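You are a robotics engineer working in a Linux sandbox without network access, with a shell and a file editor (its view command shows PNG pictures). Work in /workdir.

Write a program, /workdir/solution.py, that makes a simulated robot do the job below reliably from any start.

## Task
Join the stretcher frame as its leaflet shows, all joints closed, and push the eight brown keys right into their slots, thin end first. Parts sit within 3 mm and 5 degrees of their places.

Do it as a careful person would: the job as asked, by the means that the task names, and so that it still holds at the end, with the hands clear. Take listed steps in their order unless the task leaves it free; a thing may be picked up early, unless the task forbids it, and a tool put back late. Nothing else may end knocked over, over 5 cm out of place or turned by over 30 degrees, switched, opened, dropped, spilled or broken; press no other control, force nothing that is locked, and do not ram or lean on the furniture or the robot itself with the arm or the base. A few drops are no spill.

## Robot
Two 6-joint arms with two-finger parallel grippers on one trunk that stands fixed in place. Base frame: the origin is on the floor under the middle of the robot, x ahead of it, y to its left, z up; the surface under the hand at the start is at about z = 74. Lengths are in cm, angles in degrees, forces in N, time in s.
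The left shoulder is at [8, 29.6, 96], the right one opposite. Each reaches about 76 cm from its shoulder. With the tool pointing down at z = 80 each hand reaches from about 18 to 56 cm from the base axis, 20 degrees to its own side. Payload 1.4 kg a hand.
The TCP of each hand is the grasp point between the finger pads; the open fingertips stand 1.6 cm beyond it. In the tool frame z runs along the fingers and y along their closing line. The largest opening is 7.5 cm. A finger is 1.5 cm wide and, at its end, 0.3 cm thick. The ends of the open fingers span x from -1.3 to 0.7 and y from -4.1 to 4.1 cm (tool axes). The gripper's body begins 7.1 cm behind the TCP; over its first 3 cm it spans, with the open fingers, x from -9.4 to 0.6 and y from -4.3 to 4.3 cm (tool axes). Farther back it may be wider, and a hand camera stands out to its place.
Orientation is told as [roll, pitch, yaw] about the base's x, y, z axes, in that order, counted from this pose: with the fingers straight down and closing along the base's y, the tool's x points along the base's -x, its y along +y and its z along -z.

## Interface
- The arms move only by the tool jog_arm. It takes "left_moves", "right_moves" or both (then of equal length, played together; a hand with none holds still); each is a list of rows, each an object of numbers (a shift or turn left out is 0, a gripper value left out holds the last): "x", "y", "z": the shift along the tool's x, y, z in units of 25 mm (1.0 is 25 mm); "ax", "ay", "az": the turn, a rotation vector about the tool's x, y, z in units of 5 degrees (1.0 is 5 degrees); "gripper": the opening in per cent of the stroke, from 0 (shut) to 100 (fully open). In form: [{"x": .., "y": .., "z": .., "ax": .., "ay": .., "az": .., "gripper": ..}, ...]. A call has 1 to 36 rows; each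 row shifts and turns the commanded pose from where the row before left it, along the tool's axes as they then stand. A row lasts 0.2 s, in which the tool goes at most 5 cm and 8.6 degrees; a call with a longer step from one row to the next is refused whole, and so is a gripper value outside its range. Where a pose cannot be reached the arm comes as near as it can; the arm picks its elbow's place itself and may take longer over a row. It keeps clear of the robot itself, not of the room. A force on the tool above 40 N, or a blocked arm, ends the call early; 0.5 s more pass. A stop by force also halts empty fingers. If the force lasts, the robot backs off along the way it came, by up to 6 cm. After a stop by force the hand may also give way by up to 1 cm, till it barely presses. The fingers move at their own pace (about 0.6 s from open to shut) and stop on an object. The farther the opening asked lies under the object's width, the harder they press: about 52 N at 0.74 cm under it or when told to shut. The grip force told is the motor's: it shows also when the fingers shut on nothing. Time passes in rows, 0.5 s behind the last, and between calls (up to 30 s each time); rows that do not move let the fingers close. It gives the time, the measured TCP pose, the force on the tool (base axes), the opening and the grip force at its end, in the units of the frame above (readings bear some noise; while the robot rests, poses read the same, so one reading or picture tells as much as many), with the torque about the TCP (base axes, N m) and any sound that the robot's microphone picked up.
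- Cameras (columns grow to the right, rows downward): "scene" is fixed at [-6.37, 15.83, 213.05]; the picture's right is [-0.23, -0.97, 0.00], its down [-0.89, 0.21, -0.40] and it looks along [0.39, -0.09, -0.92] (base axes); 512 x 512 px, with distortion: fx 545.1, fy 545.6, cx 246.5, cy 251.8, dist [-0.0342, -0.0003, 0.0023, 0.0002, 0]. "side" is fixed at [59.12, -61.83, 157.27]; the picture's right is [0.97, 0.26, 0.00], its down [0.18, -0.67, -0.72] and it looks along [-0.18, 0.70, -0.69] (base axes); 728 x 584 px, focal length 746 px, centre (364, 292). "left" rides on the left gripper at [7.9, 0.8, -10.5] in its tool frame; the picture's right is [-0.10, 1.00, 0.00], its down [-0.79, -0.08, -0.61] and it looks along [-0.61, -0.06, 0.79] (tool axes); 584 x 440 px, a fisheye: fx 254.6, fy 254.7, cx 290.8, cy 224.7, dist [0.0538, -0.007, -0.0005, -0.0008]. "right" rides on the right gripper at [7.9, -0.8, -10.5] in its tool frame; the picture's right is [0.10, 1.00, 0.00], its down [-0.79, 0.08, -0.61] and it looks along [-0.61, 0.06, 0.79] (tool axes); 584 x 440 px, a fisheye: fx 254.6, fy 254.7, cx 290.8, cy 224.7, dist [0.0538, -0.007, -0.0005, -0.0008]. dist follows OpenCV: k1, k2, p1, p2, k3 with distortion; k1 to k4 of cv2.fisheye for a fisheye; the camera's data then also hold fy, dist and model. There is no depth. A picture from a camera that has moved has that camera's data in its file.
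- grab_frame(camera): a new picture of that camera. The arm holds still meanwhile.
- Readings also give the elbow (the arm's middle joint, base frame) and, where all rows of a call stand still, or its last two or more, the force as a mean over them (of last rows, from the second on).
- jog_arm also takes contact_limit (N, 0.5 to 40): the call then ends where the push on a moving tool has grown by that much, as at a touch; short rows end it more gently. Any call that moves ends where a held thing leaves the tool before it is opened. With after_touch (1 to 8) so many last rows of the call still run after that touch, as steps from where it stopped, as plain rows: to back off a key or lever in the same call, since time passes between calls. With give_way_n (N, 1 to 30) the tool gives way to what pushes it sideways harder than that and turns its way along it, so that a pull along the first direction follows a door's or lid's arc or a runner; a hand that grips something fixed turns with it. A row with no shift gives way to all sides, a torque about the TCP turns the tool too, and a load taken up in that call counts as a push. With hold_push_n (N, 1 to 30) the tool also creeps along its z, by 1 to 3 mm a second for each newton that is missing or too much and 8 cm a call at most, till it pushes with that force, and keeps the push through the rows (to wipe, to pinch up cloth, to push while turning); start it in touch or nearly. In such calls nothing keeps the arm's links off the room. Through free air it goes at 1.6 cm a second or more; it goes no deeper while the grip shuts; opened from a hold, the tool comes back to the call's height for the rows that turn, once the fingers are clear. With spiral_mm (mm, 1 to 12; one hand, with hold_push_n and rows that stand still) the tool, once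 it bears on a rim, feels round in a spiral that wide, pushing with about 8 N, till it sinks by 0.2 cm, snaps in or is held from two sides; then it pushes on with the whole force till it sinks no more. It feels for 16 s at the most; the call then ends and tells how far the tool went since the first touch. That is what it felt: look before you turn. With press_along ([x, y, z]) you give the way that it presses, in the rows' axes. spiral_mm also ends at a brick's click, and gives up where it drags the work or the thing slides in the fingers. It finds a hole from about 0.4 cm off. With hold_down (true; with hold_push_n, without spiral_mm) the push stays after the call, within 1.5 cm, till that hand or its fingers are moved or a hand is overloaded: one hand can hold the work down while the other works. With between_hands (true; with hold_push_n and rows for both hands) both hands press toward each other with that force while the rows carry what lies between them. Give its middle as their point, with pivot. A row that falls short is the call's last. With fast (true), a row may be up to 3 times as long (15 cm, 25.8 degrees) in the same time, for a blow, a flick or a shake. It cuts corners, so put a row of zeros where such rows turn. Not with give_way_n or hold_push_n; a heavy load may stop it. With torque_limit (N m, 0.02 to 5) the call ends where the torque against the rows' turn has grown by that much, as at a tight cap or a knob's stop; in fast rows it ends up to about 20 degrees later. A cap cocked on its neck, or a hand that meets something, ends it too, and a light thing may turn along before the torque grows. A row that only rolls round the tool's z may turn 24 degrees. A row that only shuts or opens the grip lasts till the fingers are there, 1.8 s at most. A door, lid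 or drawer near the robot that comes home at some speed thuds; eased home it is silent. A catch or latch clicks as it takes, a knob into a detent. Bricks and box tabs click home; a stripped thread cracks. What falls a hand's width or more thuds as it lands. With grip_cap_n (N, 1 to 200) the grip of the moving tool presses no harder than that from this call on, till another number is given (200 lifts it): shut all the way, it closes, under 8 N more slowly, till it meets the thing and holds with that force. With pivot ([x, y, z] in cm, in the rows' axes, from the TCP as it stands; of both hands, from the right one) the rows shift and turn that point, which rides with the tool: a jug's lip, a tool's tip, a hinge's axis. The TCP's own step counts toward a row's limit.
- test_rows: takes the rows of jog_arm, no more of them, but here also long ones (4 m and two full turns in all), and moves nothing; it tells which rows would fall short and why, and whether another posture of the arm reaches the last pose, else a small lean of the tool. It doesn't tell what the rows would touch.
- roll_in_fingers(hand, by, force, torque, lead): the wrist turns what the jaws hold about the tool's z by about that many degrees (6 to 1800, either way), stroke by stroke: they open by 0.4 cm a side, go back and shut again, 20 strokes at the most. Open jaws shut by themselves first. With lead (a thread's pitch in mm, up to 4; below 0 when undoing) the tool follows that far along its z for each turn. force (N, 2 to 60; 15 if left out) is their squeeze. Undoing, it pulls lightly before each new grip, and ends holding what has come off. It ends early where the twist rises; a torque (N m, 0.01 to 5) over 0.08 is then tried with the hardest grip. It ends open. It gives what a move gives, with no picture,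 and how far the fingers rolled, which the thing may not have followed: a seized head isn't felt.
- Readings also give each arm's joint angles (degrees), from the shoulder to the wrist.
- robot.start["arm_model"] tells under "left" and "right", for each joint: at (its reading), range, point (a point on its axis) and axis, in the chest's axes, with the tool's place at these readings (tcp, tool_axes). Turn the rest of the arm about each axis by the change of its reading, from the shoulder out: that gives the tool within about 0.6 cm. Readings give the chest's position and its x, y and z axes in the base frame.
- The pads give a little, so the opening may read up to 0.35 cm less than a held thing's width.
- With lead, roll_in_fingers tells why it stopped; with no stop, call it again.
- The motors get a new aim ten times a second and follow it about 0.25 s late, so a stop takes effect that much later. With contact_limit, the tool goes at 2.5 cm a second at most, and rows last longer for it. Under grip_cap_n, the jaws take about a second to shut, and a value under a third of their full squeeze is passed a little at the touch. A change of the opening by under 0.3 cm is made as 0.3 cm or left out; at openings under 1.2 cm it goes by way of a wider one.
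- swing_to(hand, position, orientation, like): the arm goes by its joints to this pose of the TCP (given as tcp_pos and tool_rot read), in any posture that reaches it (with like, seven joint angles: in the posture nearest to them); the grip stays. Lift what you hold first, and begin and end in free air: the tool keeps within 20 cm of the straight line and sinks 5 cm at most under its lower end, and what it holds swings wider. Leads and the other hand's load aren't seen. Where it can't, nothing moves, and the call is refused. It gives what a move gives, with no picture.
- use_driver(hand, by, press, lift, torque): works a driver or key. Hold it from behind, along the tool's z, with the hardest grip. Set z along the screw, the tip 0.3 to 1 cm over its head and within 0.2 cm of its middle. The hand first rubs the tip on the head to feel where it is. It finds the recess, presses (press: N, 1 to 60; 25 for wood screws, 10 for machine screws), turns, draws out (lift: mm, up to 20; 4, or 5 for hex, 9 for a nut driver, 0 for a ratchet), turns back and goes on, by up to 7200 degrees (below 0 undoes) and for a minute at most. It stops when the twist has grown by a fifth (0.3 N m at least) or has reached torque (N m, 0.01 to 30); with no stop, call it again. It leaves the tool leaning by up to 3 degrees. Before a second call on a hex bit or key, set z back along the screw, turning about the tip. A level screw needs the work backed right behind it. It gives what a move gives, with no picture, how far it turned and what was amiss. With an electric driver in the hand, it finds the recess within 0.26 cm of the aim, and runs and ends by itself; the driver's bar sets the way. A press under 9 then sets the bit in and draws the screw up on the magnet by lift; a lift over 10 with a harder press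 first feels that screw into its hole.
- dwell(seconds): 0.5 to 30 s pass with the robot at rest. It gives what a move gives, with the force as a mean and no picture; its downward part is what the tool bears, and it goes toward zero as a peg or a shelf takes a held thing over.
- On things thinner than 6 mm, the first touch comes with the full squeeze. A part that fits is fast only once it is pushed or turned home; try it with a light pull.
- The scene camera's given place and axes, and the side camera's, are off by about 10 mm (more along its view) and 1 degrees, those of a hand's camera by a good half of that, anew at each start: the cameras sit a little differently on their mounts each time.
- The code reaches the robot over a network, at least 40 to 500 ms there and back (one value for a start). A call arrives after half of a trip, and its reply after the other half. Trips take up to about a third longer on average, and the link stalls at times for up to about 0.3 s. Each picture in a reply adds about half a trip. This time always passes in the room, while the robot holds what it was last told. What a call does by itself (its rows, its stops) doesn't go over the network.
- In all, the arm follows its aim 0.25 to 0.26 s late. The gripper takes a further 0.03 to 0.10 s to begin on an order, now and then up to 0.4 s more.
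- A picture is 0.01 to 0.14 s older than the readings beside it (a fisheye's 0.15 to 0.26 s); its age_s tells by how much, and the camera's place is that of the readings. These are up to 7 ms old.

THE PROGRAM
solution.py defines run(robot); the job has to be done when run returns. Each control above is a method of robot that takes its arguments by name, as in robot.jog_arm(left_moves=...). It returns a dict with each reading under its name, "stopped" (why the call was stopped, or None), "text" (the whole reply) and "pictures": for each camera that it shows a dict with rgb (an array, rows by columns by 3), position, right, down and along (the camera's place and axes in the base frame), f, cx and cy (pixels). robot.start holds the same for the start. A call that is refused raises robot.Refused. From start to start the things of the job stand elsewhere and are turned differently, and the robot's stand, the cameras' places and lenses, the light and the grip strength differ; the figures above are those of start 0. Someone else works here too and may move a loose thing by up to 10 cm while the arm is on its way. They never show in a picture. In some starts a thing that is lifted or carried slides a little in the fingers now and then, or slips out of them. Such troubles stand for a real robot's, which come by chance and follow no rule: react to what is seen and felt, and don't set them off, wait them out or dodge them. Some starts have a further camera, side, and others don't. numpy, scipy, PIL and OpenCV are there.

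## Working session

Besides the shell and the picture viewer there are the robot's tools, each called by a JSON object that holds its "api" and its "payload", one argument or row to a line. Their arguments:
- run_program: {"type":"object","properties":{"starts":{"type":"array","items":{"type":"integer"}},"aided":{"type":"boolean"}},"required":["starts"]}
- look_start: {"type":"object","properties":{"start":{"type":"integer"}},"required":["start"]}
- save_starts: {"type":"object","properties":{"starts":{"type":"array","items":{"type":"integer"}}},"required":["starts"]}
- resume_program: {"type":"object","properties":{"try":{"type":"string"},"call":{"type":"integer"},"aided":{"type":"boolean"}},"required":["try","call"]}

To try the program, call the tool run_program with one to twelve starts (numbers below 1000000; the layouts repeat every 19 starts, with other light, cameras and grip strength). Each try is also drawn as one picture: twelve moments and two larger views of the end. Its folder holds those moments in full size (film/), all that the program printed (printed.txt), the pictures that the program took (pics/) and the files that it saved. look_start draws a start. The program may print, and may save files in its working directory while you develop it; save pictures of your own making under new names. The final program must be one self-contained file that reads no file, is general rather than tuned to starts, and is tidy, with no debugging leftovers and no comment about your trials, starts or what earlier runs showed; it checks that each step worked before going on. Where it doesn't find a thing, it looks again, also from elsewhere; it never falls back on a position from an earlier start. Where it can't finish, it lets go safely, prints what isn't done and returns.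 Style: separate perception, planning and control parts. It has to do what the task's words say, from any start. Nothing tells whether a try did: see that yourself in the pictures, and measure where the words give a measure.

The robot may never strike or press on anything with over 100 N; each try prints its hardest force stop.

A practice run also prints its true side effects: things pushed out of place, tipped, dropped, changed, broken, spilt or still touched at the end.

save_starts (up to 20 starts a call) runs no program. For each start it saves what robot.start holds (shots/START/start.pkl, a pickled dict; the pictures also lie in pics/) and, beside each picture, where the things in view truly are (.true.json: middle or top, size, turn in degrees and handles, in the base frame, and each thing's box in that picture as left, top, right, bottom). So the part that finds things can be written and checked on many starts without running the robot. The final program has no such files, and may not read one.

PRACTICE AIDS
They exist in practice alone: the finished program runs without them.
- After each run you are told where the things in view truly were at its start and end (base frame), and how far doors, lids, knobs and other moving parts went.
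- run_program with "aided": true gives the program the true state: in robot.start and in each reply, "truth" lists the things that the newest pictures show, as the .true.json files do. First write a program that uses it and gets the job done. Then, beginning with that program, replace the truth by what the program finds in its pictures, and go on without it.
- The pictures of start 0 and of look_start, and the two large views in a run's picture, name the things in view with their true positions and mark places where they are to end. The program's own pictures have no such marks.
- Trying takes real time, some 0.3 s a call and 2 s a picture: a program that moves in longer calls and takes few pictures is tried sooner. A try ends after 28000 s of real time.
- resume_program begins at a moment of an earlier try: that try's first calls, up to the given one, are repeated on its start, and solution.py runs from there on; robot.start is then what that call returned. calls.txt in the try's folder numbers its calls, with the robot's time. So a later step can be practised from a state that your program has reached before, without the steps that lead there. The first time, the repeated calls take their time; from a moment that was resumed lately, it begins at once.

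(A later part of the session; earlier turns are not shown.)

```bash
cd /workdir && cat src/60_plan.py
```

```text
# ======================================================================================
# Planning: where to build, how to get each part there, and where to look from
# ======================================================================================

REGRASP = 3.0       # the cost of laying a part down and taking it again

Grasp = namedtuple("Grasp", "name hold cost blockers")
Pull = namedtuple("Pull", "name hold length result cost blockers")


class Route:
    """The cheapest way to get a part to one of some goals, by way of free spots; without goals, to any free spot.

    A goal is a list of poses that the part passes in one hold; it is carried to the first of them.
    """

    def __init__(self, planner, thing, goals=(), clear=()):
        self.hands, self.thing, self.goals = planner.world.hands, thing, np.array(goals)
        self.space = space = planner.space(thing)
        upright, self.holds = holds_for(thing.shape)
        self.spots, price = planner.spots(thing.shape, space, clear)
        places = np.array([space.free_holds(hand, self.spots, upright) for hand in self.hands.values()])
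        self.goal_space = planner.space(*planner.world.keys) if thing.shape is KEY else space
        final = np.full((len(HANDS), len(upright.costs)), np.inf)
        if len(goals):
            final = np.min([[self.goal_space.free_holds(hand, self.goals, upright, least).max(1).min(0)
                             for hand in self.hands.values()] for least in (LEAST_MARGIN, DARING)], 0)
        self.to_go = np.full(len(price), np.inf) if len(goals) else price
        for _ in range(3):
            by_spot = (places + self.to_go[:, None]).min(1, initial=np.inf)
            if len(goals):
                onward = np.minimum(final, by_spot)
                self.to_go = (places + onward[:, None]).min((0, 2)) + REGRASP + price
        repeats = len(self.holds.costs) // len(upright.costs)
        self.onward = np.minimum(np.where(self.holds.finals, np.tile(final, repeats), np.inf), np.tile(by_spot, repeats))
        self.to_go = self.to_go + 0.02 * np.linalg.norm(self.spots[:, :2, 3] - thing.pose[:2, 3], axis=1)

    def grasp(self, most_skew):
        """The best hold to begin with, or None if the part can't be taken where it lies."""
        options = []
        for (name, hand), onward in zip(self.hands.items(), self.onward):
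            families = [(self.holds, np.where(np.abs(self.holds.skews) > most_skew, np.inf, onward))]
            if self.thing.shape is KEY:
                families.append((key_shifts(), self.to_go.min(initial=np.inf)))
            for holds, later in families:
                cost, touched = self.space.rate_holds(hand, self.thing.pose, holds)
                best = (cost + later).argmin()
                options.append(Grasp(name, holds[best], (cost + later)[best], self.space.named(touched[best])))
        best = min(options, key=lambda option: option.cost)
        return best if np.isfinite(best.cost) else None

    def destination(self, name, may_finish):
        """With the part in hand: where to take it, the path, and whether that is a goal."""
        hand, to_tool = self.hands[name], inverse(self.thing.grip)
        options = []
        for least in (0.0, DARING) if may_finish and len(self.goals) else ():
            cost, touched = self.goal_space.rate(hand, self.goals @ to_tool, hand.opening + 1.3, least)
            cost = np.where(touched, np.inf, cost).max(1)
            options += [(cost[k], self.goals[k, 0], True) for k in np.argsort(cost)[:6]]
        cost, touched = self.space.rate(hand, shifted(self.spots @ to_tool, 0.4 * UP), hand.opening + 1.3, 1.0)
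        cost = np.where(touched, np.inf, cost) + self.to_go
        options += [(cost[k], self.spots[k], False) for k in np.argsort(cost)[:12]]
        for cost, where, is_goal in sorted(options, key=lambda option: option[0]):
            path = self.space.carry(hand, self.thing, where) if np.isfinite(cost) else None
            if path:
                return where, path, is_goal
        raise Setback("no way to carry the part on")


class Planner:
    """Chooses the frame's site, holds, pulls and viewpoints from what is believed."""

    def __init__(self, eyes):
        self.eyes, self.world = eyes, eyes.world
        self.site = None        # the stamped bar's pose in the finished frame
        self.wait = LEAST_WAIT  # how far from it the other long bar waits
        self.viewed = []        # where the hands' cameras have looked from
        self.shunned = []       # the hands and poses at which something went wrong

    def space(self, *without):
        things = [thing for thing in self.world.things if thing not in without]
        fixed = [thing for thing in things if thing in self.world.joined or thing.shape is RACK]
        return Space(self.eyes.terrain, [thing for thing in things if thing not in fixed], fixed, self.shunned[-12:])

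    def choose_site(self):
        """Finds the place on the bare bench at which the hands do all the joining and keying most easily."""
        space = Space(self.eyes.terrain, fixed=[self.world.rack])
        sites = flat(*lattice(np.arange(42, 64, 0.75), np.arange(-34, 35, 2), [BAR_Z], 90 + np.arange(-12, 13, 4)).T)
        around = lattice(np.linspace(-22.5, 22.5, 31), np.linspace(-4, LEAST_WAIT + 1.5, 18), [0])
        cells = cells_of(apply(sites, around))
        sites = sites[(space.bench[cells] & (space.hard[cells] <= TABLE_Z)).all(1)]
        if not len(sites):
            raise Setback("no room on the bench for the frame")
        longs = [Body(LONG, home) for home in (pose(), CLOSING_HOME)]
        shorts = [Body(SHORT, home) for home in SHORT_HOMES]
        tasks = [(bar.pose, holds_for(bar.shape)[0]) for bar in longs + shorts + [Body(LONG, flat(0, LEAST_WAIT, 0, 180))]]
        for slot in slots_of(longs, shorts):
            tasks += [(slot.key_at(KEY_ENTRY + 0.6), holds_for(KEY)[0]), (slot.key_at(KEY_HOME), squeezes_for(slot.corner))]
        cost = np.zeros(len(sites))
        for where, holds in tasks:
            each = [space.rate_holds(hand, sites @ where, holds)[0].min(1) for hand in self.world.hands.values()]
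            cost += np.minimum(np.min(each, 0), 50)
        cost += 0.05 * np.abs(np.degrees(np.arctan2(sites[:, 1, 0], sites[:, 0, 0])) - 90)
        self.site, self.wait = sites[cost.argmin()], LEAST_WAIT
        while self.wait < LEAST_WAIT + 2:
            beyond = self.waiting_place() @ pose((0, -0.5, 0))
            cells = cells_of(apply(beyond @ pose((0, -0.5, 0)), footprint(LONG)))
            reached = min(space.rate_holds(hand, beyond, holds_for(LONG)[0])[0].min() for hand in self.world.hands.values())
            if not (space.bench[cells] & (space.hard[cells] <= TABLE_Z)).all() or reached > 3:
                break
            self.wait += 0.25
        return cost.min()

    def lanes(self):
        """The strips in which the three short pieces are laid down and slid home."""
        return [Zone(self.site @ flat(at, FRAME_DEPTH / 2 + STAGING_GAP, 0, 90), np.array([9.3, 3.9]))
                for at in (CORNER_AT, 0, -CORNER_AT)]

    def waiting_place(self):
        return self.site @ flat(0, self.wait, 0, 180)

    def spots(self, shape, space, clear):
        """Free level poses for a part outside the zones to keep clear, and a price for each."""
        rows = lattice(CORNER_AT / 6 * np.arange(-22, 23), self.wait / 8 * np.arange(-4, 11),
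                       [rest_height(shape) - BAR_Z], np.arange(0, 360, 30))
        spots = level(self.site, BAR_Z) @ flat(*rows.T)
        points = apply(spots, footprint(shape))
        cells = cells_of(points)
        room = space.room()[cells].min(1)
        wider = [Zone(zone.pose, zone.half + 0.25) for zone in clear]
        free = space.bench[cells].all(1) & (room > (1.8 if shape is KEY else 0.2)) & ~within(points, wider)
        price = 0.4 * np.maximum(3 - room, 0)
        if shape is not KEY:
            later = self.lanes() + zones_at(LONG, self.site, 0.55) + zones_at(LONG, self.waiting_place(), 0.55)
            price += 2.0 * sum(within(points, [zone]) for zone in later)
        return spots[free], price[free]

    def lying_in(self, zones, *without):
        """The loose parts that reach into these zones."""
        return [thing for thing in self.space(*without).things if within(apply(thing.pose, footprint(thing.shape)), zones)]

    def hold_for(self, poses, holds, *without):
        """The best hold that serves at all of these poses of a part; if it must be, close to the arm's limits."""
        space, options = self.space(*without), []
        for (name, hand), least in itertools.product(self.world.hands.items(), (LEAST_MARGIN, DARING)):
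            cost, touched = space.rate_holds(hand, np.array(poses), holds, least)
            best = cost.max(0).argmin()
            bits = np.bitwise_or.reduce(touched[:, best])
            options.append(Grasp(name, holds[best], cost[:, best].max(), space.named(bits)))
        best = min(options, key=lambda option: option.cost)
        if not np.isfinite(best.cost):
            raise Setback("no hand reaches the part")
        return best

    def drift(self, frame):
        """How far the frame has been pushed beyond its site, to the stamped bar's side."""
        return (self.site - frame.stamped.pose)[:3, 3] @ self.site[:3, 1]

    def press_for(self, frame):
        """The long bar by which to press the frame shut, the hold, and how far to push on toward the site."""
        drift, options = self.drift(frame), []
        for bar, side, price in ((frame.closing, -1, 0.0), (frame.stamped, 1, 1.0 - 4 * drift)):
            farther = np.clip(side * drift - 1.0, 0, 4)
            with contextlib.suppress(Setback):
                grasp = self.hold_for([bar.pose, bar.pose @ pose((0, 0.8 + farther, 0))], holds_for(LONG)[0], bar)
                options.append((grasp.cost + price, bar, grasp, farther))
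        if not options:
            raise Setback("no hand reaches the frame")
        return min(options, key=lambda option: option[0])[1:]

    def tipping_for(self, bar, side):
        """The poses through which a bar that lies on its side is best tipped upright, and the zones to clear for it."""
        loose = self.space(bar).things
        space = self.space(bar, *loose)
        spots, _ = self.spots(bar.shape, space, ())
        swept = lattice(np.linspace(-1, 1, 21) * bar.shape.half[0], side * np.array([1.5, 3.5, 5.5]), [0])
        cells = cells_of(apply(spots, swept))
        spots = spots[(space.bench[cells] & (space.room()[cells] > 0.5)).all(1)]
        zones = [Zone(pose((0, side * 1.5, 0)), bar.shape.half[:2] + (0.8, 3.5)), Zone(pose((0, side * 6, 0)), (11, 8.5))]
        cost = 0.05 * np.linalg.norm(spots[:, :2, 3] - bar.pose[:2, 3], axis=1)
        for thing in loose:
            cost += 2 * REGRASP * within(apply(np.linalg.inv(spots) @ thing.pose, footprint(thing.shape)), zones)
        last = tipped(bar.shape, side, TIPPING)
        way = shifted([pose(), tipped(bar.shape, side, TIPPING / 2), last, last @ pose(6 * UP)], np.outer((0, 0.5, 0.5, 0.5), UP))
        chosen, holds = np.argsort(cost)[:900], holds_for(bar.shape)[0]
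        cost = cost[chosen] + np.min([(space.free_holds(hand, spots[chosen, None] @ way, holds).max(1)
                                       + np.minimum(space.free_holds(hand, bar.pose, holds), 5 * REGRASP)).min(1)
                                      for hand in self.world.hands.values()], 0)
        if not np.isfinite(cost.min(initial=np.inf)):
            raise Setback("no room to tip a bar upright")
        spot = spots[chosen[cost.argmin()]]
        return spot @ way, [Zone(spot @ zone.pose, np.array(zone.half)) for zone in zones]

    def drag_for(self, key):
        """Where to drag a key that can't be taken as it lies, and the touch for that."""
        space = self.space(key)
        steps = lattice(np.arange(-4, 5), np.arange(-4, 5), [0])
        ways = shifted(np.tile(key.pose, (4, len(steps), 1, 1)), np.linspace(0.25, 1, 4)[:, None, None] * steps)
        room = space.room()[cells_of(apply(ways, footprint(KEY)))]
        cost = np.min([space.free_holds(hand, ways[-1], holds_for(KEY)[1]).min(1) for hand in self.world.hands.values()], 0)
        cost += 0.5 * np.linalg.norm(steps, axis=1) + 20 * (room == 0).mean((0, 2)) - np.minimum(room[-1].min(1), 3)
        if not np.isfinite(cost.min()):
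            raise Setback("a key can't be taken where it lies")
        return self.hold_for([key.pose, ways[-1, cost.argmin()]], key_touches(), key), steps[cost.argmin()]

    def rake_for(self, stray):
        """A hold and a way for the fingertips that lead across a stray key toward free space."""
        room, options = self.space().room(), []
        for angle, height in itertools.product(range(0, 360, 30), (0.7, RACK_TOP)):
            across = (stray @ flat(0, 0, 0, angle))[:3, 0]
            along = abs(across @ stray[:3, 0])
            offsets = np.linspace(-1.4 - 2 * along, 1.5, 4)
            way = shifted(np.tile(level(stray, TABLE_Z + height), (4, 1, 1)), np.outer(offsets, across))
            with contextlib.suppress(Setback):
                grasp = self.hold_for(way, key_touches())
                beyond = min(room[cells_of(stray[:3, 3] + 4 * across)], 3)
                options.append((grasp.cost + 4 * along + 8 * height - beyond, grasp, way))
        if not options:
            raise Setback("a key can't be reached where it lies")
        return min(options, key=lambda option: option[0])[1:]

    def pull_for(self, bar, most_skew):
        """The best way to draw a bar that lies too far off toward an arm."""
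        space, hooks, holds = self.space(bar), hooks_for(bar.shape), holds_for(bar.shape)[1]
        allowed = np.abs(holds.skews) <= most_skew
        places, sides = np.round(hooks.tools[:, :3, :] @ (0.1, 0, 0.6, 1), 1)[:, 0], np.sign(hooks.skews)
        options = []
        for name, hand in self.world.hands.items():
            side = np.sign((bar.pose[:3, 3] - hand.kinematics.base) @ bar.pose[:3, 1])
            cost, touched = space.rate_holds(hand, bar.pose @ pose((0, 0.3 * side, 0)), hooks)
            for at, length in itertools.product(np.unique(places), (2.5, 4.5, 7.0)):
                best = np.where((places == at) & (sides == side), cost, np.inf).argmin()
                poses = [bar.pose @ drawn(bar.shape, at, -side * part) for part in np.linspace(0.5, length + 0.7, 5)]
                if not np.isfinite(cost[best]) or places[best] != at or abs(yaw_of(inverse(bar.pose) @ poses[-1])) > 30:
                    continue
                cells = cells_of(apply(np.array(poses), footprint(bar.shape)))
                if not space.bench[cells].all() or (space.hard[cells] > TABLE_Z).any():
                    continue
                result = bar.pose @ drawn(bar.shape, at, -side * length)
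                after = min(min(space.rate_holds(other, result, holds)[0][allowed].min(),
                                14 - 0.3 * min(other.margins(result @ holds.tools[allowed]).max(), 0))
                            for other in self.world.hands.values())
                bits = touched[best] | np.bitwise_or.reduce(space.labels[cells], None)
                options.append(Pull(name, hooks[best], length, result,
                                    cost[best] + after + BLOCKED * (bits != 0), space.named(bits)))
        if not options:
            raise Setback("a part lies out of reach")
        return min(options, key=lambda option: option.cost)

    def viewpoint(self, points, normal, names=HANDS, height=86.0):
        """The hand and pose from which to see these points of a face best, other than those used lately."""
        space, options = self.space(), []
        for name in names:
            hand = self.world.hands[name]
            tools = shifted(view_poses(), (*hand.kinematics.base[:2], height))
            cameras = tools @ hand.mount
            rays = points - cameras[:, None, :3, 3]
            pixels = hand.lens.pixels(rays @ cameras[:, :3, :3])
            fingers = Body(gripper_shape(7.5, 0.6), inverse(hand.mount), rides=True)
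            clear = cv2.erode((hand.lens.usable & ~silhouette(hand.lens, [fingers]).astype(bool)).astype(np.uint8), disc(12))
            facing = np.maximum(-unit(rays) @ normal, 0)
            worth = (sample(clear, pixels) * facing ** 1.5 * 25 / np.maximum(np.linalg.norm(rays, axis=-1), 20)).mean(1)
            cost = space.rate(hand, tools, 7.5, 6.0)[0] + 50 * (space.rise(hand_at(tools, 7.5), 2.5) > 0)
            for used in self.viewed[-5:]:
                cost += 8 * np.exp(-np.linalg.norm(cameras[:, :3, 3] - used, axis=1) / 6)
            score = worth - 0.03 * cost
            options.append((score.max(), name, tools[score.argmax()]))
        _, name, tool = max(options, key=lambda option: option[0])
        self.viewed.append((tool @ self.world.hands[name].mount)[:3, 3])
        return name, tool


def drawn(shape, at, length):
    """How a bar moves, in its own frame, when it is drawn sideways at this place: off its middle, it swings."""
    if at == 0:
        return pose((0, length, 0))
    arm = np.sign(at) * np.hypot(at, 0.95 * shape.half[0])
    return flat(at - arm, 0, 0, np.degrees(length / arm)) @ pose((arm - at, 0, 0))


@functools.cache
def view_poses():
    """Poses to look from, about an arm's base and at height 0."""
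    rows = lattice(np.arange(24, 65, 6), np.arange(-70, 71, 10), (-90, -45, 0, 45, 90), (0, 20, 40))
    return np.array([flat(0, 0, 0, swing) @ pose((radius, 0, 0), rot((0, -lean, 0)) @ rot((0, 0, yaw)) @ TOOL_DOWN)
                     for radius, swing, yaw, lean in rows])
```

```bash
cd /workdir && cat dev/ck.py dev/m.py; ls runs/054_start5053/ck | tail -4; python3 dev/m.py 054_start5053 3 1.0 20 22 25 27 38 44
```

```text
exec(open('/workdir/dev/lib.py').read())
from PIL import Image
R_LONG,R_SHORT,R_BRACE=ROLLED.values()
class U(pickle.Unpickler):
    def persistent_load(s,p): return None if p[0]=='robot' else globals()[p[1]]
def ck(run,n): return U(open(f'/workdir/runs/{run}/ck/{n:04d}.pkl','rb')).load()[1]
def picture(run,n):
    num=lambda f:int(os.path.basename(f).split('_')[0]);k=sorted(map(num,glob.glob(f'/workdir/runs/{run}/fit/*'))).index(n);f=sorted((f for f in glob.glob(f'/workdir/runs/{run}/pics/*.png') if num(f)),key=num)[k];p=json.load(open(f[:-3]+'json'));p['rgb']=np.array(Image.open(f).convert('RGB'));return p,f.split('_')[-1][:-4]
def PP(x,y,z,a,b,c): return pose((x,y,z),Rotation.from_euler('xyz',(a,b,c),degrees=True).as_matrix())
def pp(p):
    e=Rotation.from_matrix(p[:3,:3]).as_euler('xyz',degrees=True);return f'[{p[0,3]:.2f} {p[1,3]:.2f} {p[2,3]:.2f}|{e[0]:.1f} {e[1]:.1f} {e[2]:.1f}]'
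import sys,glob,cv2,numpy as np
# m.py run cols scale n1 n2 ... [crop=x0,y0,x1,y1] -> pics/m.png (fit pictures)
run=glob.glob('/workdir/runs/'+sys.argv[1])[0];cols=int(sys.argv[2]);sc=float(sys.argv[3]);ims=[];crop=None
args=sys.argv[4:]
if args[-1].startswith('crop='): crop=list(map(int,args.pop()[5:].split(',')))
for n in args:
    im=cv2.imread(glob.glob(f'{run}/fit/{int(n):03d}_*')[0])
    if crop: im=im[2*crop[1]:2*crop[3],2*crop[0]:2*crop[2]]
    im=cv2.resize(im,None,fx=sc,fy=sc,interpolation=cv2.INTER_AREA if sc<1 else cv2.INTER_CUBIC);cv2.putText(im,n,(5,20),0,.7,(0,255,255),2);ims.append(im)
H=max(i.shape[0] for i in ims);W=max(i.shape[1] for i in ims)
ims=[cv2.copyMakeBorder(i,0,H-i.shape[0],0,W-i.shape[1],0) for i in ims]
while len(ims)%cols: ims.append(np.zeros_like(ims[0]))
cv2.imwrite('/workdir/pics/m.png',np.vstack([np.hstack(ims[i:i+cols]) for i in range(0,len(ims),cols)]))
0022.pkl
0025.pkl
0027.pkl
0044.pkl
```

View /workdir/pics/m.png

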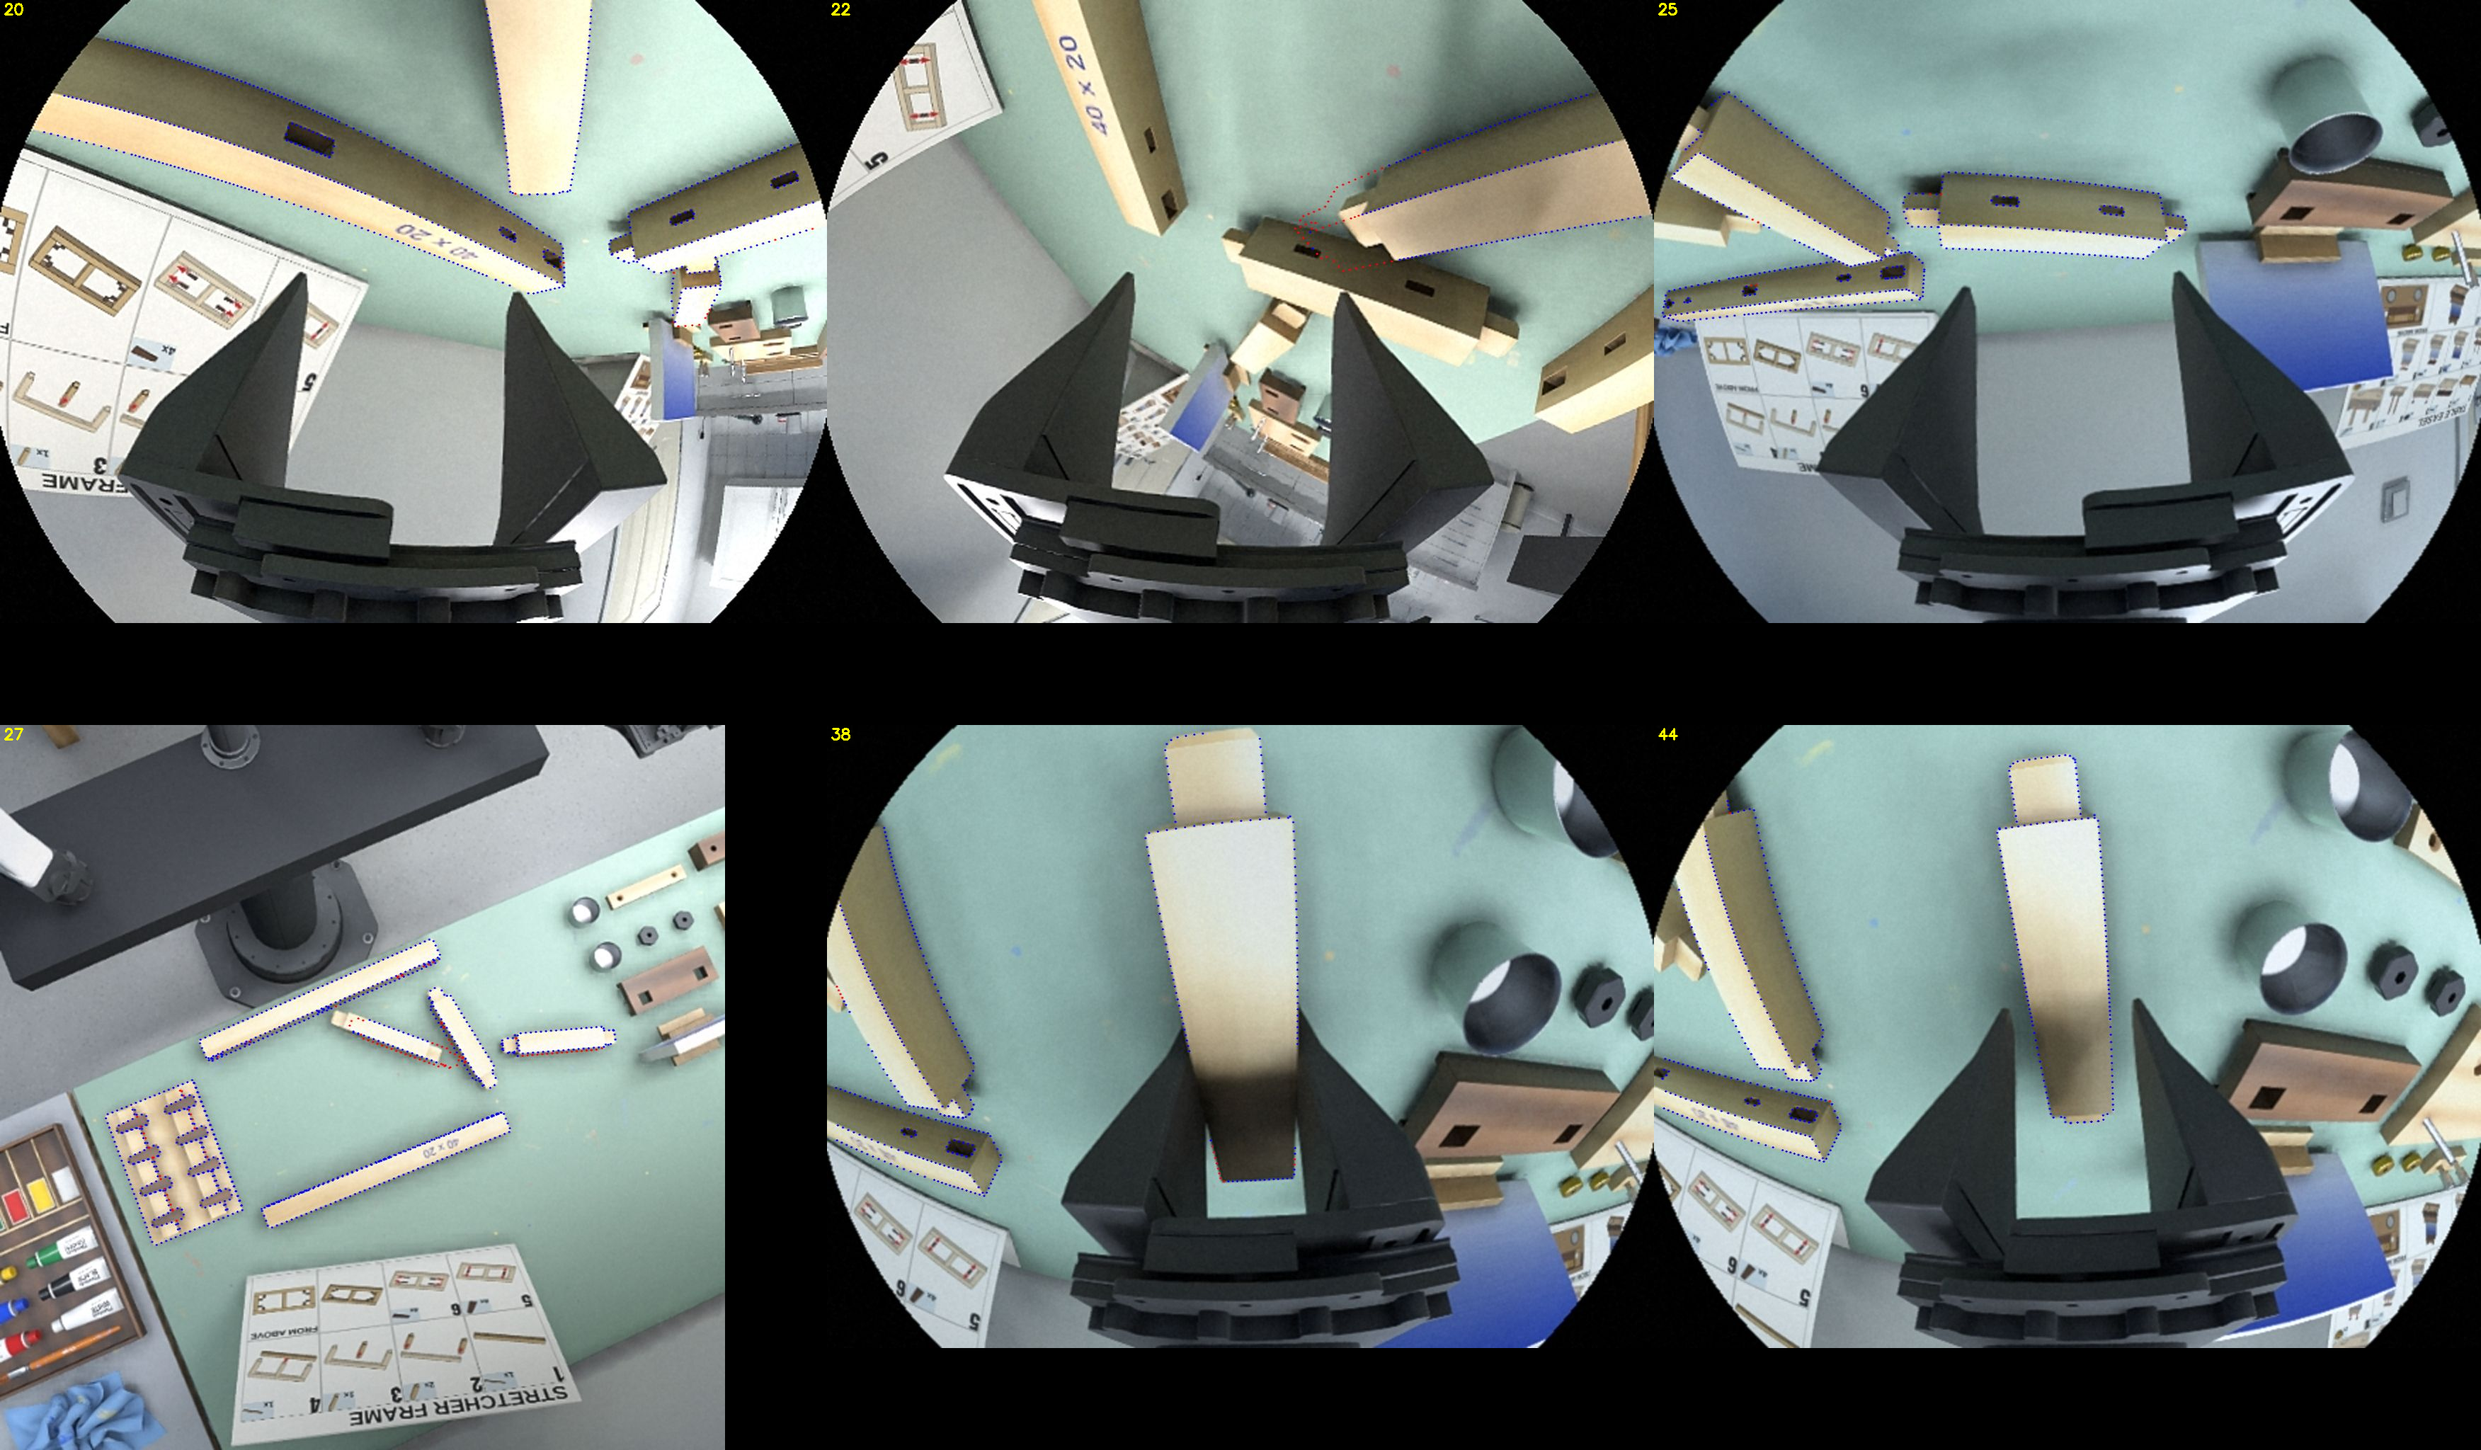

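```bash
cd /workdir && grep -vE '^ +\[|^$|^      #' runs/054_start5086/log.txt | cut -c1-180 | grep -E "STEP|bring|pull|SETB|take|lay" | head -70
```

```text
STEP 0 t=0.0 
STEP 3 t=6.4 L1(35.6,-1.0,90)f0.0 S2(67.6,-15.6,90)f0.0 s3(45.6,-1.3,120)f0.0 b4(63.2,31.7,99)f0.0 s5(50.2,32.9,80)f0.0
STEP 5 t=13.9 L1(35.4,-1.0,-90)f0.6 S2(67.6,-15.5,-90)f0.3 s3(45.5,-1.2,120)f0.0 b4(63.1,31.8,99)f0.0 s5(50.1,33.0,80)f0.0
STEP 7 t=16.7 L1(35.4,-0.8,-90)f1.6 S2(67.5,-15.5,-90)f0.6 s3(45.5,-1.1,120)f0.0 b4(63.3,31.9,99)f0.0 s5(50.2,33.1,80)f0.0
STEP 9 t=19.4 L1(35.5,-0.8,-90)f1.6 S2(67.5,-15.6,-90)f0.9 s3(45.5,-1.1,120)f0.0 b4(63.4,31.9,99)f0.0 s5(50.3,33.1,80)f0.0
STEP 12 t=32.5 L1(35.7,-0.8,-91)f1.6 S2(67.8,-15.7,-90)f1.2 s3(45.8,-1.0,-60)f0.2 b4(63.7,31.8,98)f0.0 s5(50.6,33.1,79)f0.0
STEP 14 t=38.8 L1(35.7,-0.8,-91)f2.7 S2(67.8,-15.7,-90)f1.5 s3(45.8,-1.0,-60)f0.2 b4(63.8,31.8,98)f0.0 s5(50.7,33.1,79)f0.0
STEP 16 t=43.8 L1(35.6,-0.7,-91)f2.7 S2(67.7,-15.6,-90)f1.5 s3(45.7,-1.0,-60)f0.2 b4(63.6,32.0,98)f0.0 s5(50.5,33.1,-100)f1.1
STEP 18 t=48.1 L1(35.6,-0.7,-90)f3.7 S2(67.7,-15.6,-90)f1.8 s3(45.7,-1.0,-60)f1.2 b4(63.6,32.1,98)f0.0 s5(50.5,33.2,-100)f1.1
STEP 20 t=51.0 L1(35.6,-0.7,-90)f5.7 S2(67.8,-15.6,-90)f2.0 s3(45.7,-1.0,-60)f3.2 b4(63.6,32.0,98)f0.0 s5(50.5,33.1,-100)f1.1
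STEP 22 t=57.4 L1(35.6,-0.8,-91)f5.7 S2(67.7,-15.6,-90)f2.0 s3(45.7,-1.0,-60)f3.2 b4(63.6,32.0,98)f0.0 s5(50.5,33.1,-100)f2.1
STEP 24 t=64.0 L1(35.6,-0.8,-90)f5.7 S2(67.7,-15.6,-90)f2.0 s3(45.7,-1.0,-60)f3.2 b4(63.6,32.0,98)f0.0 s5(50.5,33.1,-100)f2.1
 bring L1[35.61 -0.75 75.70|-0.0 0.0 -90.5]
  take L1[35.61 -0.75 75.70|-0.0 0.0 -90.5] left hold(at0.1 flip0 p0 sk0)
  lay left [33.85 6.00 75.70|0.0 0.0 -90.0]
STEP 39 t=92.0 L1(33.8,6.1,-90)f5.7 S2(67.7,-15.5,-90)f2.9 b4(63.6,32.0,98)f0.0 s5(50.5,33.2,-100)f2.1
STEP 42 t=104.1 L1(33.8,6.2,-90)f7.6 S2(67.7,-15.5,-90)f3.0 s3(46.9,-8.6,-58)f1.1 b4(63.6,32.0,98)f0.0 s5(50.5,33.2,-100)f2.1
 bring S2[67.68 -15.51 75.70|0.0 0.0 -90.1]
  take S2[67.68 -15.51 75.70|0.0 0.0 -90.1] right hold(at4.4 flip1 p-35 sk21)
  lay right [42.25 21.33 75.70|0.0 0.0 -90.0]
STEP 63 t=139.8 L1(33.7,6.2,-90)f8.0 S2(42.4,21.9,-90)f3.2 s3(46.8,-8.7,-58)f1.1 b4(63.6,32.1,98)f0.0 s5(50.5,33.2,-101)f2.1
 bring S2[42.45 21.90 75.70|-0.0 0.0 -90.1]
  take S2[42.45 21.90 75.70|-0.0 0.0 -90.1] left hold(at3.1 flip0 p-24 sk0)
  lay left [42.25 21.33 75.70|0.0 0.0 -90.0]
STEP 81 t=172.5 L1(33.8,6.2,-90)f7.9 S2(42.3,21.4,-90)f3.2 s3(46.8,-8.6,-58)f1.1 b4(63.6,32.1,98)f0.0 s5(50.5,33.2,-101)f2.1
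 bring S2[42.25 21.42 75.70|-0.0 0.0 -90.0]
  take S2[42.25 21.42 75.70|-0.0 0.0 -90.0] left hold(at3.1 flip0 p-24 sk0)
  lay left [42.25 21.33 75.70|0.0 0.0 -90.0]
STEP 99 t=194.3 L1(33.8,6.2,-90)f7.9 S2(42.2,21.6,-90)f3.2 s3(46.9,-8.6,-58)f1.1 b4(63.6,32.1,98)f0.0 s5(50.5,33.2,-101)f2.1
 bring S2[42.20 21.61 75.70|-0.0 0.0 -90.1]
  take S2[42.20 21.61 75.70|-0.0 0.0 -90.1] left hold(at3.1 flip0 p-24 sk0)
  lay left [42.25 21.33 75.70|0.0 0.0 -90.0]
STEP 118 t=216.9 L1(33.8,6.2,-90)f7.7 S2(42.2,21.4,-90)f3.2 s3(46.9,-8.6,-58)f1.1 b4(63.6,32.1,98)f0.0 s5(50.5,33.3,-101)f2.1
 bring S2[42.19 21.43 75.70|-0.0 0.0 -90.0]
  take S2[42.19 21.43 75.70|-0.0 0.0 -90.0] left hold(at3.1 flip0 p-24 sk0)
  lay left [42.25 21.33 75.70|0.0 0.0 -90.0]
STEP 135 t=237.5 L1(33.8,6.2,-90)f8.0 S2(42.2,21.5,-90)f3.2 s3(46.9,-8.6,-58)f1.1 b4(63.6,32.1,98)f0.0 s5(50.5,33.3,-101)f2.1
 bring S2[42.19 21.50 75.70|-0.0 0.0 -89.8]
  take S2[42.19 21.50 75.70|-0.0 0.0 -89.8] left hold(at3.1 flip0 p-24 sk0)
  lay left [42.25 21.33 75.70|0.0 0.0 -90.0]
STEP 152 t=257.7 L1(33.8,6.2,-90)f7.9 S2(42.2,21.4,-90)f3.2 s3(46.9,-8.6,-58)f1.1 b4(63.6,32.1,98)f0.0 s5(50.5,33.3,-101)f2.1
 bring S2[42.23 21.40 75.70|-0.0 0.0 -90.0]
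  take S2[42.23 21.40 75.70|-0.0 0.0 -90.0] left hold(at3.1 flip0 p-24 sk0)
  lay left [42.25 21.33 75.70|0.0 0.0 -90.0]
STEP 169 t=277.7 L1(33.8,6.2,-90)f7.5 S2(42.2,21.6,-90)f3.2 s3(46.9,-8.6,-58)f1.1 b4(63.6,32.1,98)f0.0 s5(50.5,33.3,-101)f2.1
 bring S2[42.25 21.58 75.70|-0.0 0.0 -90.0]
  take S2[42.25 21.58 75.70|-0.0 0.0 -90.0] left hold(at3.1 flip0 p-24 sk0)
  lay left [42.25 21.33 75.70|0.0 0.0 -90.0]
STEP 186 t=297.9 L1(33.8,6.2,-90)f7.5 S2(42.3,21.3,-90)f3.2 s3(46.9,-8.6,-58)f1.1 b4(63.6,32.1,98)f0.0 s5(50.5,33.3,-101)f2.1
 bring S2[42.27 21.35 75.70|-0.0 0.0 -89.8]
  take S2[42.27 21.35 75.70|-0.0 0.0 -89.8] left hold(at3.1 flip0 p-24 sk0)
  lay left [42.25 21.33 75.70|0.0 0.0 -90.0]
STEP 204 t=319.6 L1(33.8,6.3,-90)f7.2 S2(42.3,21.6,-90)f3.2 s3(46.9,-8.6,-58)f1.1 b4(63.6,32.1,98)f0.0 s5(50.5,33.3,-101)f2.1
 bring S2[42.26 21.61 75.70|-0.0 0.0 -90.0]
  take S2[42.26 21.61 75.70|-0.0 0.0 -90.0] left hold(at3.1 flip0 p-24 sk0)
  lay left [42.25 21.33 75.70|0.0 0.0 -90.0]
STEP 221 t=340.8 L1(33.8,6.3,-90)f7.3 S2(42.2,21.4,-90)f3.2 s3(46.9,-8.6,-58)f1.1 b4(63.6,32.1,98)f0.0 s5(50.5,33.3,-101)f2.1
 bring S2[42.20 21.36 75.70|-0.0 0.0 -90.0]
  take S2[42.20 21.36 75.70|-0.0 0.0 -90.0] left hold(at3.1 flip0 p-24 sk0)
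  lay left [42.25 21.33 75.70|0.0 0.0 -90.0]
STEP 239 t=362.7 L1(33.7,6.3,-90)f7.2 S2(42.3,21.6,-90)f3.2 s3(46.9,-8.6,-58)f1.1 b4(63.6,32.1,98)f0.0 s5(50.5,33.3,-101)f2.1
 bring S2[42.30 21.56 75.70|-0.0 0.0 -90.1]
  take S2[42.30 21.56 75.70|-0.0 0.0 -90.1] left hold(at3.1 flip0 p-24 sk0)
  lay left [42.25 21.33 75.70|0.0 0.0 -90.0]
STEP 258 t=385.2 L1(33.7,6.3,-90)f7.4 S2(42.1,21.6,-90)f3.2 s3(46.9,-8.6,-58)f1.1 b4(63.6,32.1,98)f0.0 s5(50.5,33.3,-101)f2.1
 bring S2[42.14 21.58 75.70|-0.0 0.0 -89.9]
  take S2[42.14 21.58 75.70|-0.0 0.0 -89.9] left hold(at3.1 flip0 p-24 sk0)
  lay left [42.25 21.33 75.70|0.0 0.0 -90.0]
STEP 277 t=407.4 L1(33.7,6.3,-90)f7.3 S2(42.1,21.4,-90)f3.2 s3(46.9,-8.6,-58)f1.1 b4(63.6,32.1,98)f0.0 s5(50.5,33.3,-101)f2.1
 bring S2[42.14 21.43 75.70|-0.0 0.0 -89.8]
```

```bash
cd /workdir && grep -vE '^ +\[|^$|^      #' runs/054_start85/log.txt | cut -c1-170 | awk '/SETBACK/{n++} n<2' | grep -E "STEP|bring|pull|SETB|take|lay|scene" | tail -60
```

```text
    look 3 scene 2.1s r0:160/188 S1:161/208 L2:141/193 s3:64/88 b4:60/82 s5:40/77
STEP 3 t=8.3 S1(60.5,8.0,92)f0.0 L2(27.8,18.2,94)f0.0 s3(39.1,48.4,12)f0.0 b4(53.0,39.7,167)f0.0 s5(43.2,15.6,163)f0.0
STEP 5 t=14.8 S1(61.2,8.2,92)f0.0 L2(28.5,18.3,94)f0.0 s3(39.7,48.4,12)f0.0 b4(53.6,39.8,167)f0.0 s5(43.9,15.7,164)f0.0
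STEP 7 t=20.7 S1(61.5,8.2,92)f0.0 L2(28.7,18.1,-86)f0.2 s3(39.9,48.4,13)f0.0 b4(53.8,39.8,167)f0.0 s5(44.4,15.7,164)f0.0
STEP 9 t=24.7 S1(61.4,8.3,-88)f0.3 L2(28.6,18.2,-86)f0.1 s3(39.9,48.5,12)f0.0 b4(53.8,39.9,167)f0.0 s5(44.3,15.9,-16)f0.1
STEP 12 t=34.9 S1(62.3,8.1,-88)f0.5 L2(29.5,18.3,-86)f0.3 s3(41.0,48.5,12)f0.0 b4(55.1,39.8,167)f0.0 s5(45.3,15.9,-16)f0.1
STEP 14 t=38.9 S1(62.4,8.2,-89)f0.7 L2(29.6,18.4,-86)f0.2 s3(41.1,48.6,12)f0.2 b4(55.2,39.9,167)f0.0 s5(45.3,16.0,-16)f0.8
STEP 16 t=43.2 S1(62.4,8.1,-89)f0.9 L2(29.6,18.4,-86)f0.2 s3(41.1,48.6,12)f0.2 b4(55.2,39.9,167)f0.0 s5(45.3,16.0,-16)f1.0
STEP 18 t=48.9 S1(62.4,8.1,-88)f0.9 L2(29.5,18.3,-86)f0.3 b4(55.2,39.9,167)f0.0 s5(45.3,16.0,-16)f1.0
STEP 20 t=52.3 S1(62.4,8.2,-88)f0.9 L2(29.5,18.4,-86)f0.3 s3(50.8,48.4,12)f0.0 b4(55.2,40.0,167)f0.0 s5(45.3,16.0,-16)f1.0
STEP 23 t=61.0 S1(62.4,8.1,-89)f1.1 L2(29.5,18.4,-86)f0.6 b4(55.2,40.0,167)f0.0 s5(45.3,16.0,-16)f1.2
STEP 26 t=70.0 S1(62.4,8.1,-89)f1.1 L2(29.5,18.4,-86)f2.3 s3(50.8,48.4,-168)f0.1 b4(55.2,40.0,167)f0.0 s5(45.3,16.0,-16)f1.2
STEP 29 t=81.0 S1(62.4,8.2,-89)f1.3 L2(29.5,18.4,-87)f2.3 s3(50.8,48.4,-168)f0.1 b4(55.2,40.0,167)f0.0 s5(45.3,16.0,-16)f1.2
STEP 32 t=92.5 S1(62.4,8.2,-89)f1.3 L2(29.5,18.4,-87)f2.3 s3(50.8,48.4,12)f0.1 b4(55.2,40.0,167)f0.0 s5(45.3,16.0,-16)f1.2
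STEP 34 t=96.5 S1(62.4,8.2,-89)f1.4 L2(29.5,18.4,-87)f2.3 s3(50.8,48.4,12)f1.8 b4(55.2,40.0,167)f0.0 s5(45.3,16.0,-16)f1.2
STEP 36 t=100.5 S1(62.4,8.2,-89)f1.4 L2(29.5,18.4,-87)f2.3 s3(50.8,48.4,12)f1.8 b4(55.2,40.0,167)f0.0 s5(45.3,16.0,-16)f3.2
    look 38 scene 0.2s r0:160/188 S1:162/165 L2:114/165 s3:71/88 b4:61/82 s5:54/80
STEP 38 t=105.7 S1(62.4,8.2,-89)f1.4 L2(29.6,18.4,-86)f2.3 s3(50.9,48.4,12)f1.8 b4(55.2,40.0,167)f0.0 s5(45.3,16.0,-16)f3.2
 bring L2[29.56 18.39 75.70|-0.0 0.0 -86.5]
  take L2[29.56 18.39 75.70|-0.0 0.0 -86.5] left hold(at0.1 flip0 p0 sk0)
  lay left [26.35 24.00 75.70|0.0 0.0 -90.0]
STEP 56 t=135.5 S1(62.5,8.2,-89)f2.2 L2(26.4,24.0,-90)f2.3 s3(50.9,48.4,12)f1.8 b4(55.3,40.0,167)f0.0 s5(45.4,16.0,-16)f7.5
 bring S1[62.46 8.19 75.70|0.0 0.0 -88.5]
 bring b4[55.25 40.01 75.70|-0.0 0.0 166.8]
  take b4[55.25 40.01 75.70|-0.0 0.0 166.8] left hold(at1.4 flip1 p-12 sk0)
  lay left [54.35 30.13 75.70|0.0 0.0 90.0]
STEP 79 t=163.2 S1(62.5,8.2,-88)f3.1 L2(26.4,24.1,-90)f6.3 s3(50.8,48.5,12)f2.4 b4(54.4,30.1,91)f0.0 s5(45.3,16.0,-16)f8.0
 bring S1[62.47 8.22 75.70|0.0 0.0 -88.5]
 bring s5[45.35 16.02 75.70|-0.0 -0.0 -16.4]
  take s5[45.35 16.02 75.70|-0.0 -0.0 -16.4] left hold(at0.1 flip0 p0 sk0)
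  lay left [37.55 -0.53 75.70|0.0 0.0 -0.0]
STEP 98 t=187.2 S1(62.5,8.2,-89)f3.3 L2(26.5,24.1,-90)f6.3 s3(50.9,48.5,12)f2.4 b4(54.4,30.1,91)f0.0 s5(37.5,-0.6,-1)f8.0
 bring S1[62.46 8.22 75.70|0.0 0.0 -88.5]
  take S1[62.46 8.22 75.70|0.0 0.0 -88.5] left hold(at-3.1 flip1 p12 sk21)
  lay left [34.75 30.13 75.70|0.0 0.0 -90.0]
STEP 116 t=213.2 S1(34.8,30.0,-90)f3.4 L2(26.5,24.1,-90)f7.5 s3(50.9,48.5,12)f2.4 b4(54.4,30.1,91)f0.0 s5(37.5,-0.6,-1)f8.0
 bring S1[34.78 30.00 75.70|0.0 -0.0 -90.0]
  take S1[34.78 30.00 75.70|0.0 -0.0 -90.0] left hold(at0.1 flip0 p0 sk0)
  lay left [48.75 24.00 75.70|0.0 0.0 90.0]
STEP 134 t=248.0 S1(48.8,23.9,90)f3.4 L2(26.5,24.1,-90)f8.0 s3(50.9,48.5,12)f2.4 b4(54.4,30.1,91)f0.0 s5(37.5,-0.6,-1)f8.0
 bring s3[50.88 48.45 75.70|-0.0 -0.0 11.7]
  take s3[50.88 48.45 75.70|-0.0 -0.0 11.7] left hold(at0.1 flip0 p12 sk8)
  lay left [40.35 42.40 75.70|0.0 0.0 -90.0]
STEP 154 t=275.9 L2[ 0.08  5.59 -0.38] keys 
 bring s3[40.44 42.20 75.70|-0.0 -0.0 -90.1]
  take s3[40.44 42.20 75.70|-0.0 -0.0 -90.1] left hold(at-0.1 flip1 p0 sk0)
  lay left [37.56 42.47 75.70|0.0 0.0 -179.8]
STEP 173 t=307.9 s3[-0.03  2.73  0.72] L2[ 0.08  5.57 -0.37] keys 
  take s3[37.63 42.44 75.70|0.0 0.0 -179.1] left hold(at-0.1 flip1 p0 sk0)
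STEP 210 t=343.8 s3[-0.02  0.34  0.17] L2[-0.63  6.33  1.9 ] keys 
 bring s5[37.50 -0.57 75.70|-0.0 -0.0 -0.7]
  take s5[37.50 -0.57 75.70|-0.0 -0.0 -0.7] left hold(at0.1 flip0 p0 sk0)
  lay left [37.74 5.92 75.70|0.0 0.0 -2.1]
STEP 228 t=366.1 s3[-0.03  0.38  0.26] s5[-0.01  2.68  0.09] L2[-0.69  6.35  1.99] keys 
  take s5[37.84 5.93 75.70|-0.0 0.0 -2.1] left hold(at0.1 flip0 p0 sk0)
STEP 259 t=400.1 s3[0.02 0.42 0.09] s5[-0.02  0.06  0.05] L2[-0.63  6.51  1.72] keys 
 bring b4[54.41 30.09 75.70|-0.1 -0.0 90.6]
SETBACK 259 a part lies out of reach ['<genexpr>', 'join', 'g', 'bring', 'pull_for']
STEP 259 t=400.1 s3[0.02 0.42 0.09] s5[-0.02  0.06  0.05] L2[-0.63  6.51  1.72] keys 
 bring b4[54.41 30.09 75.70|-0.1 -0.0 90.6]
```

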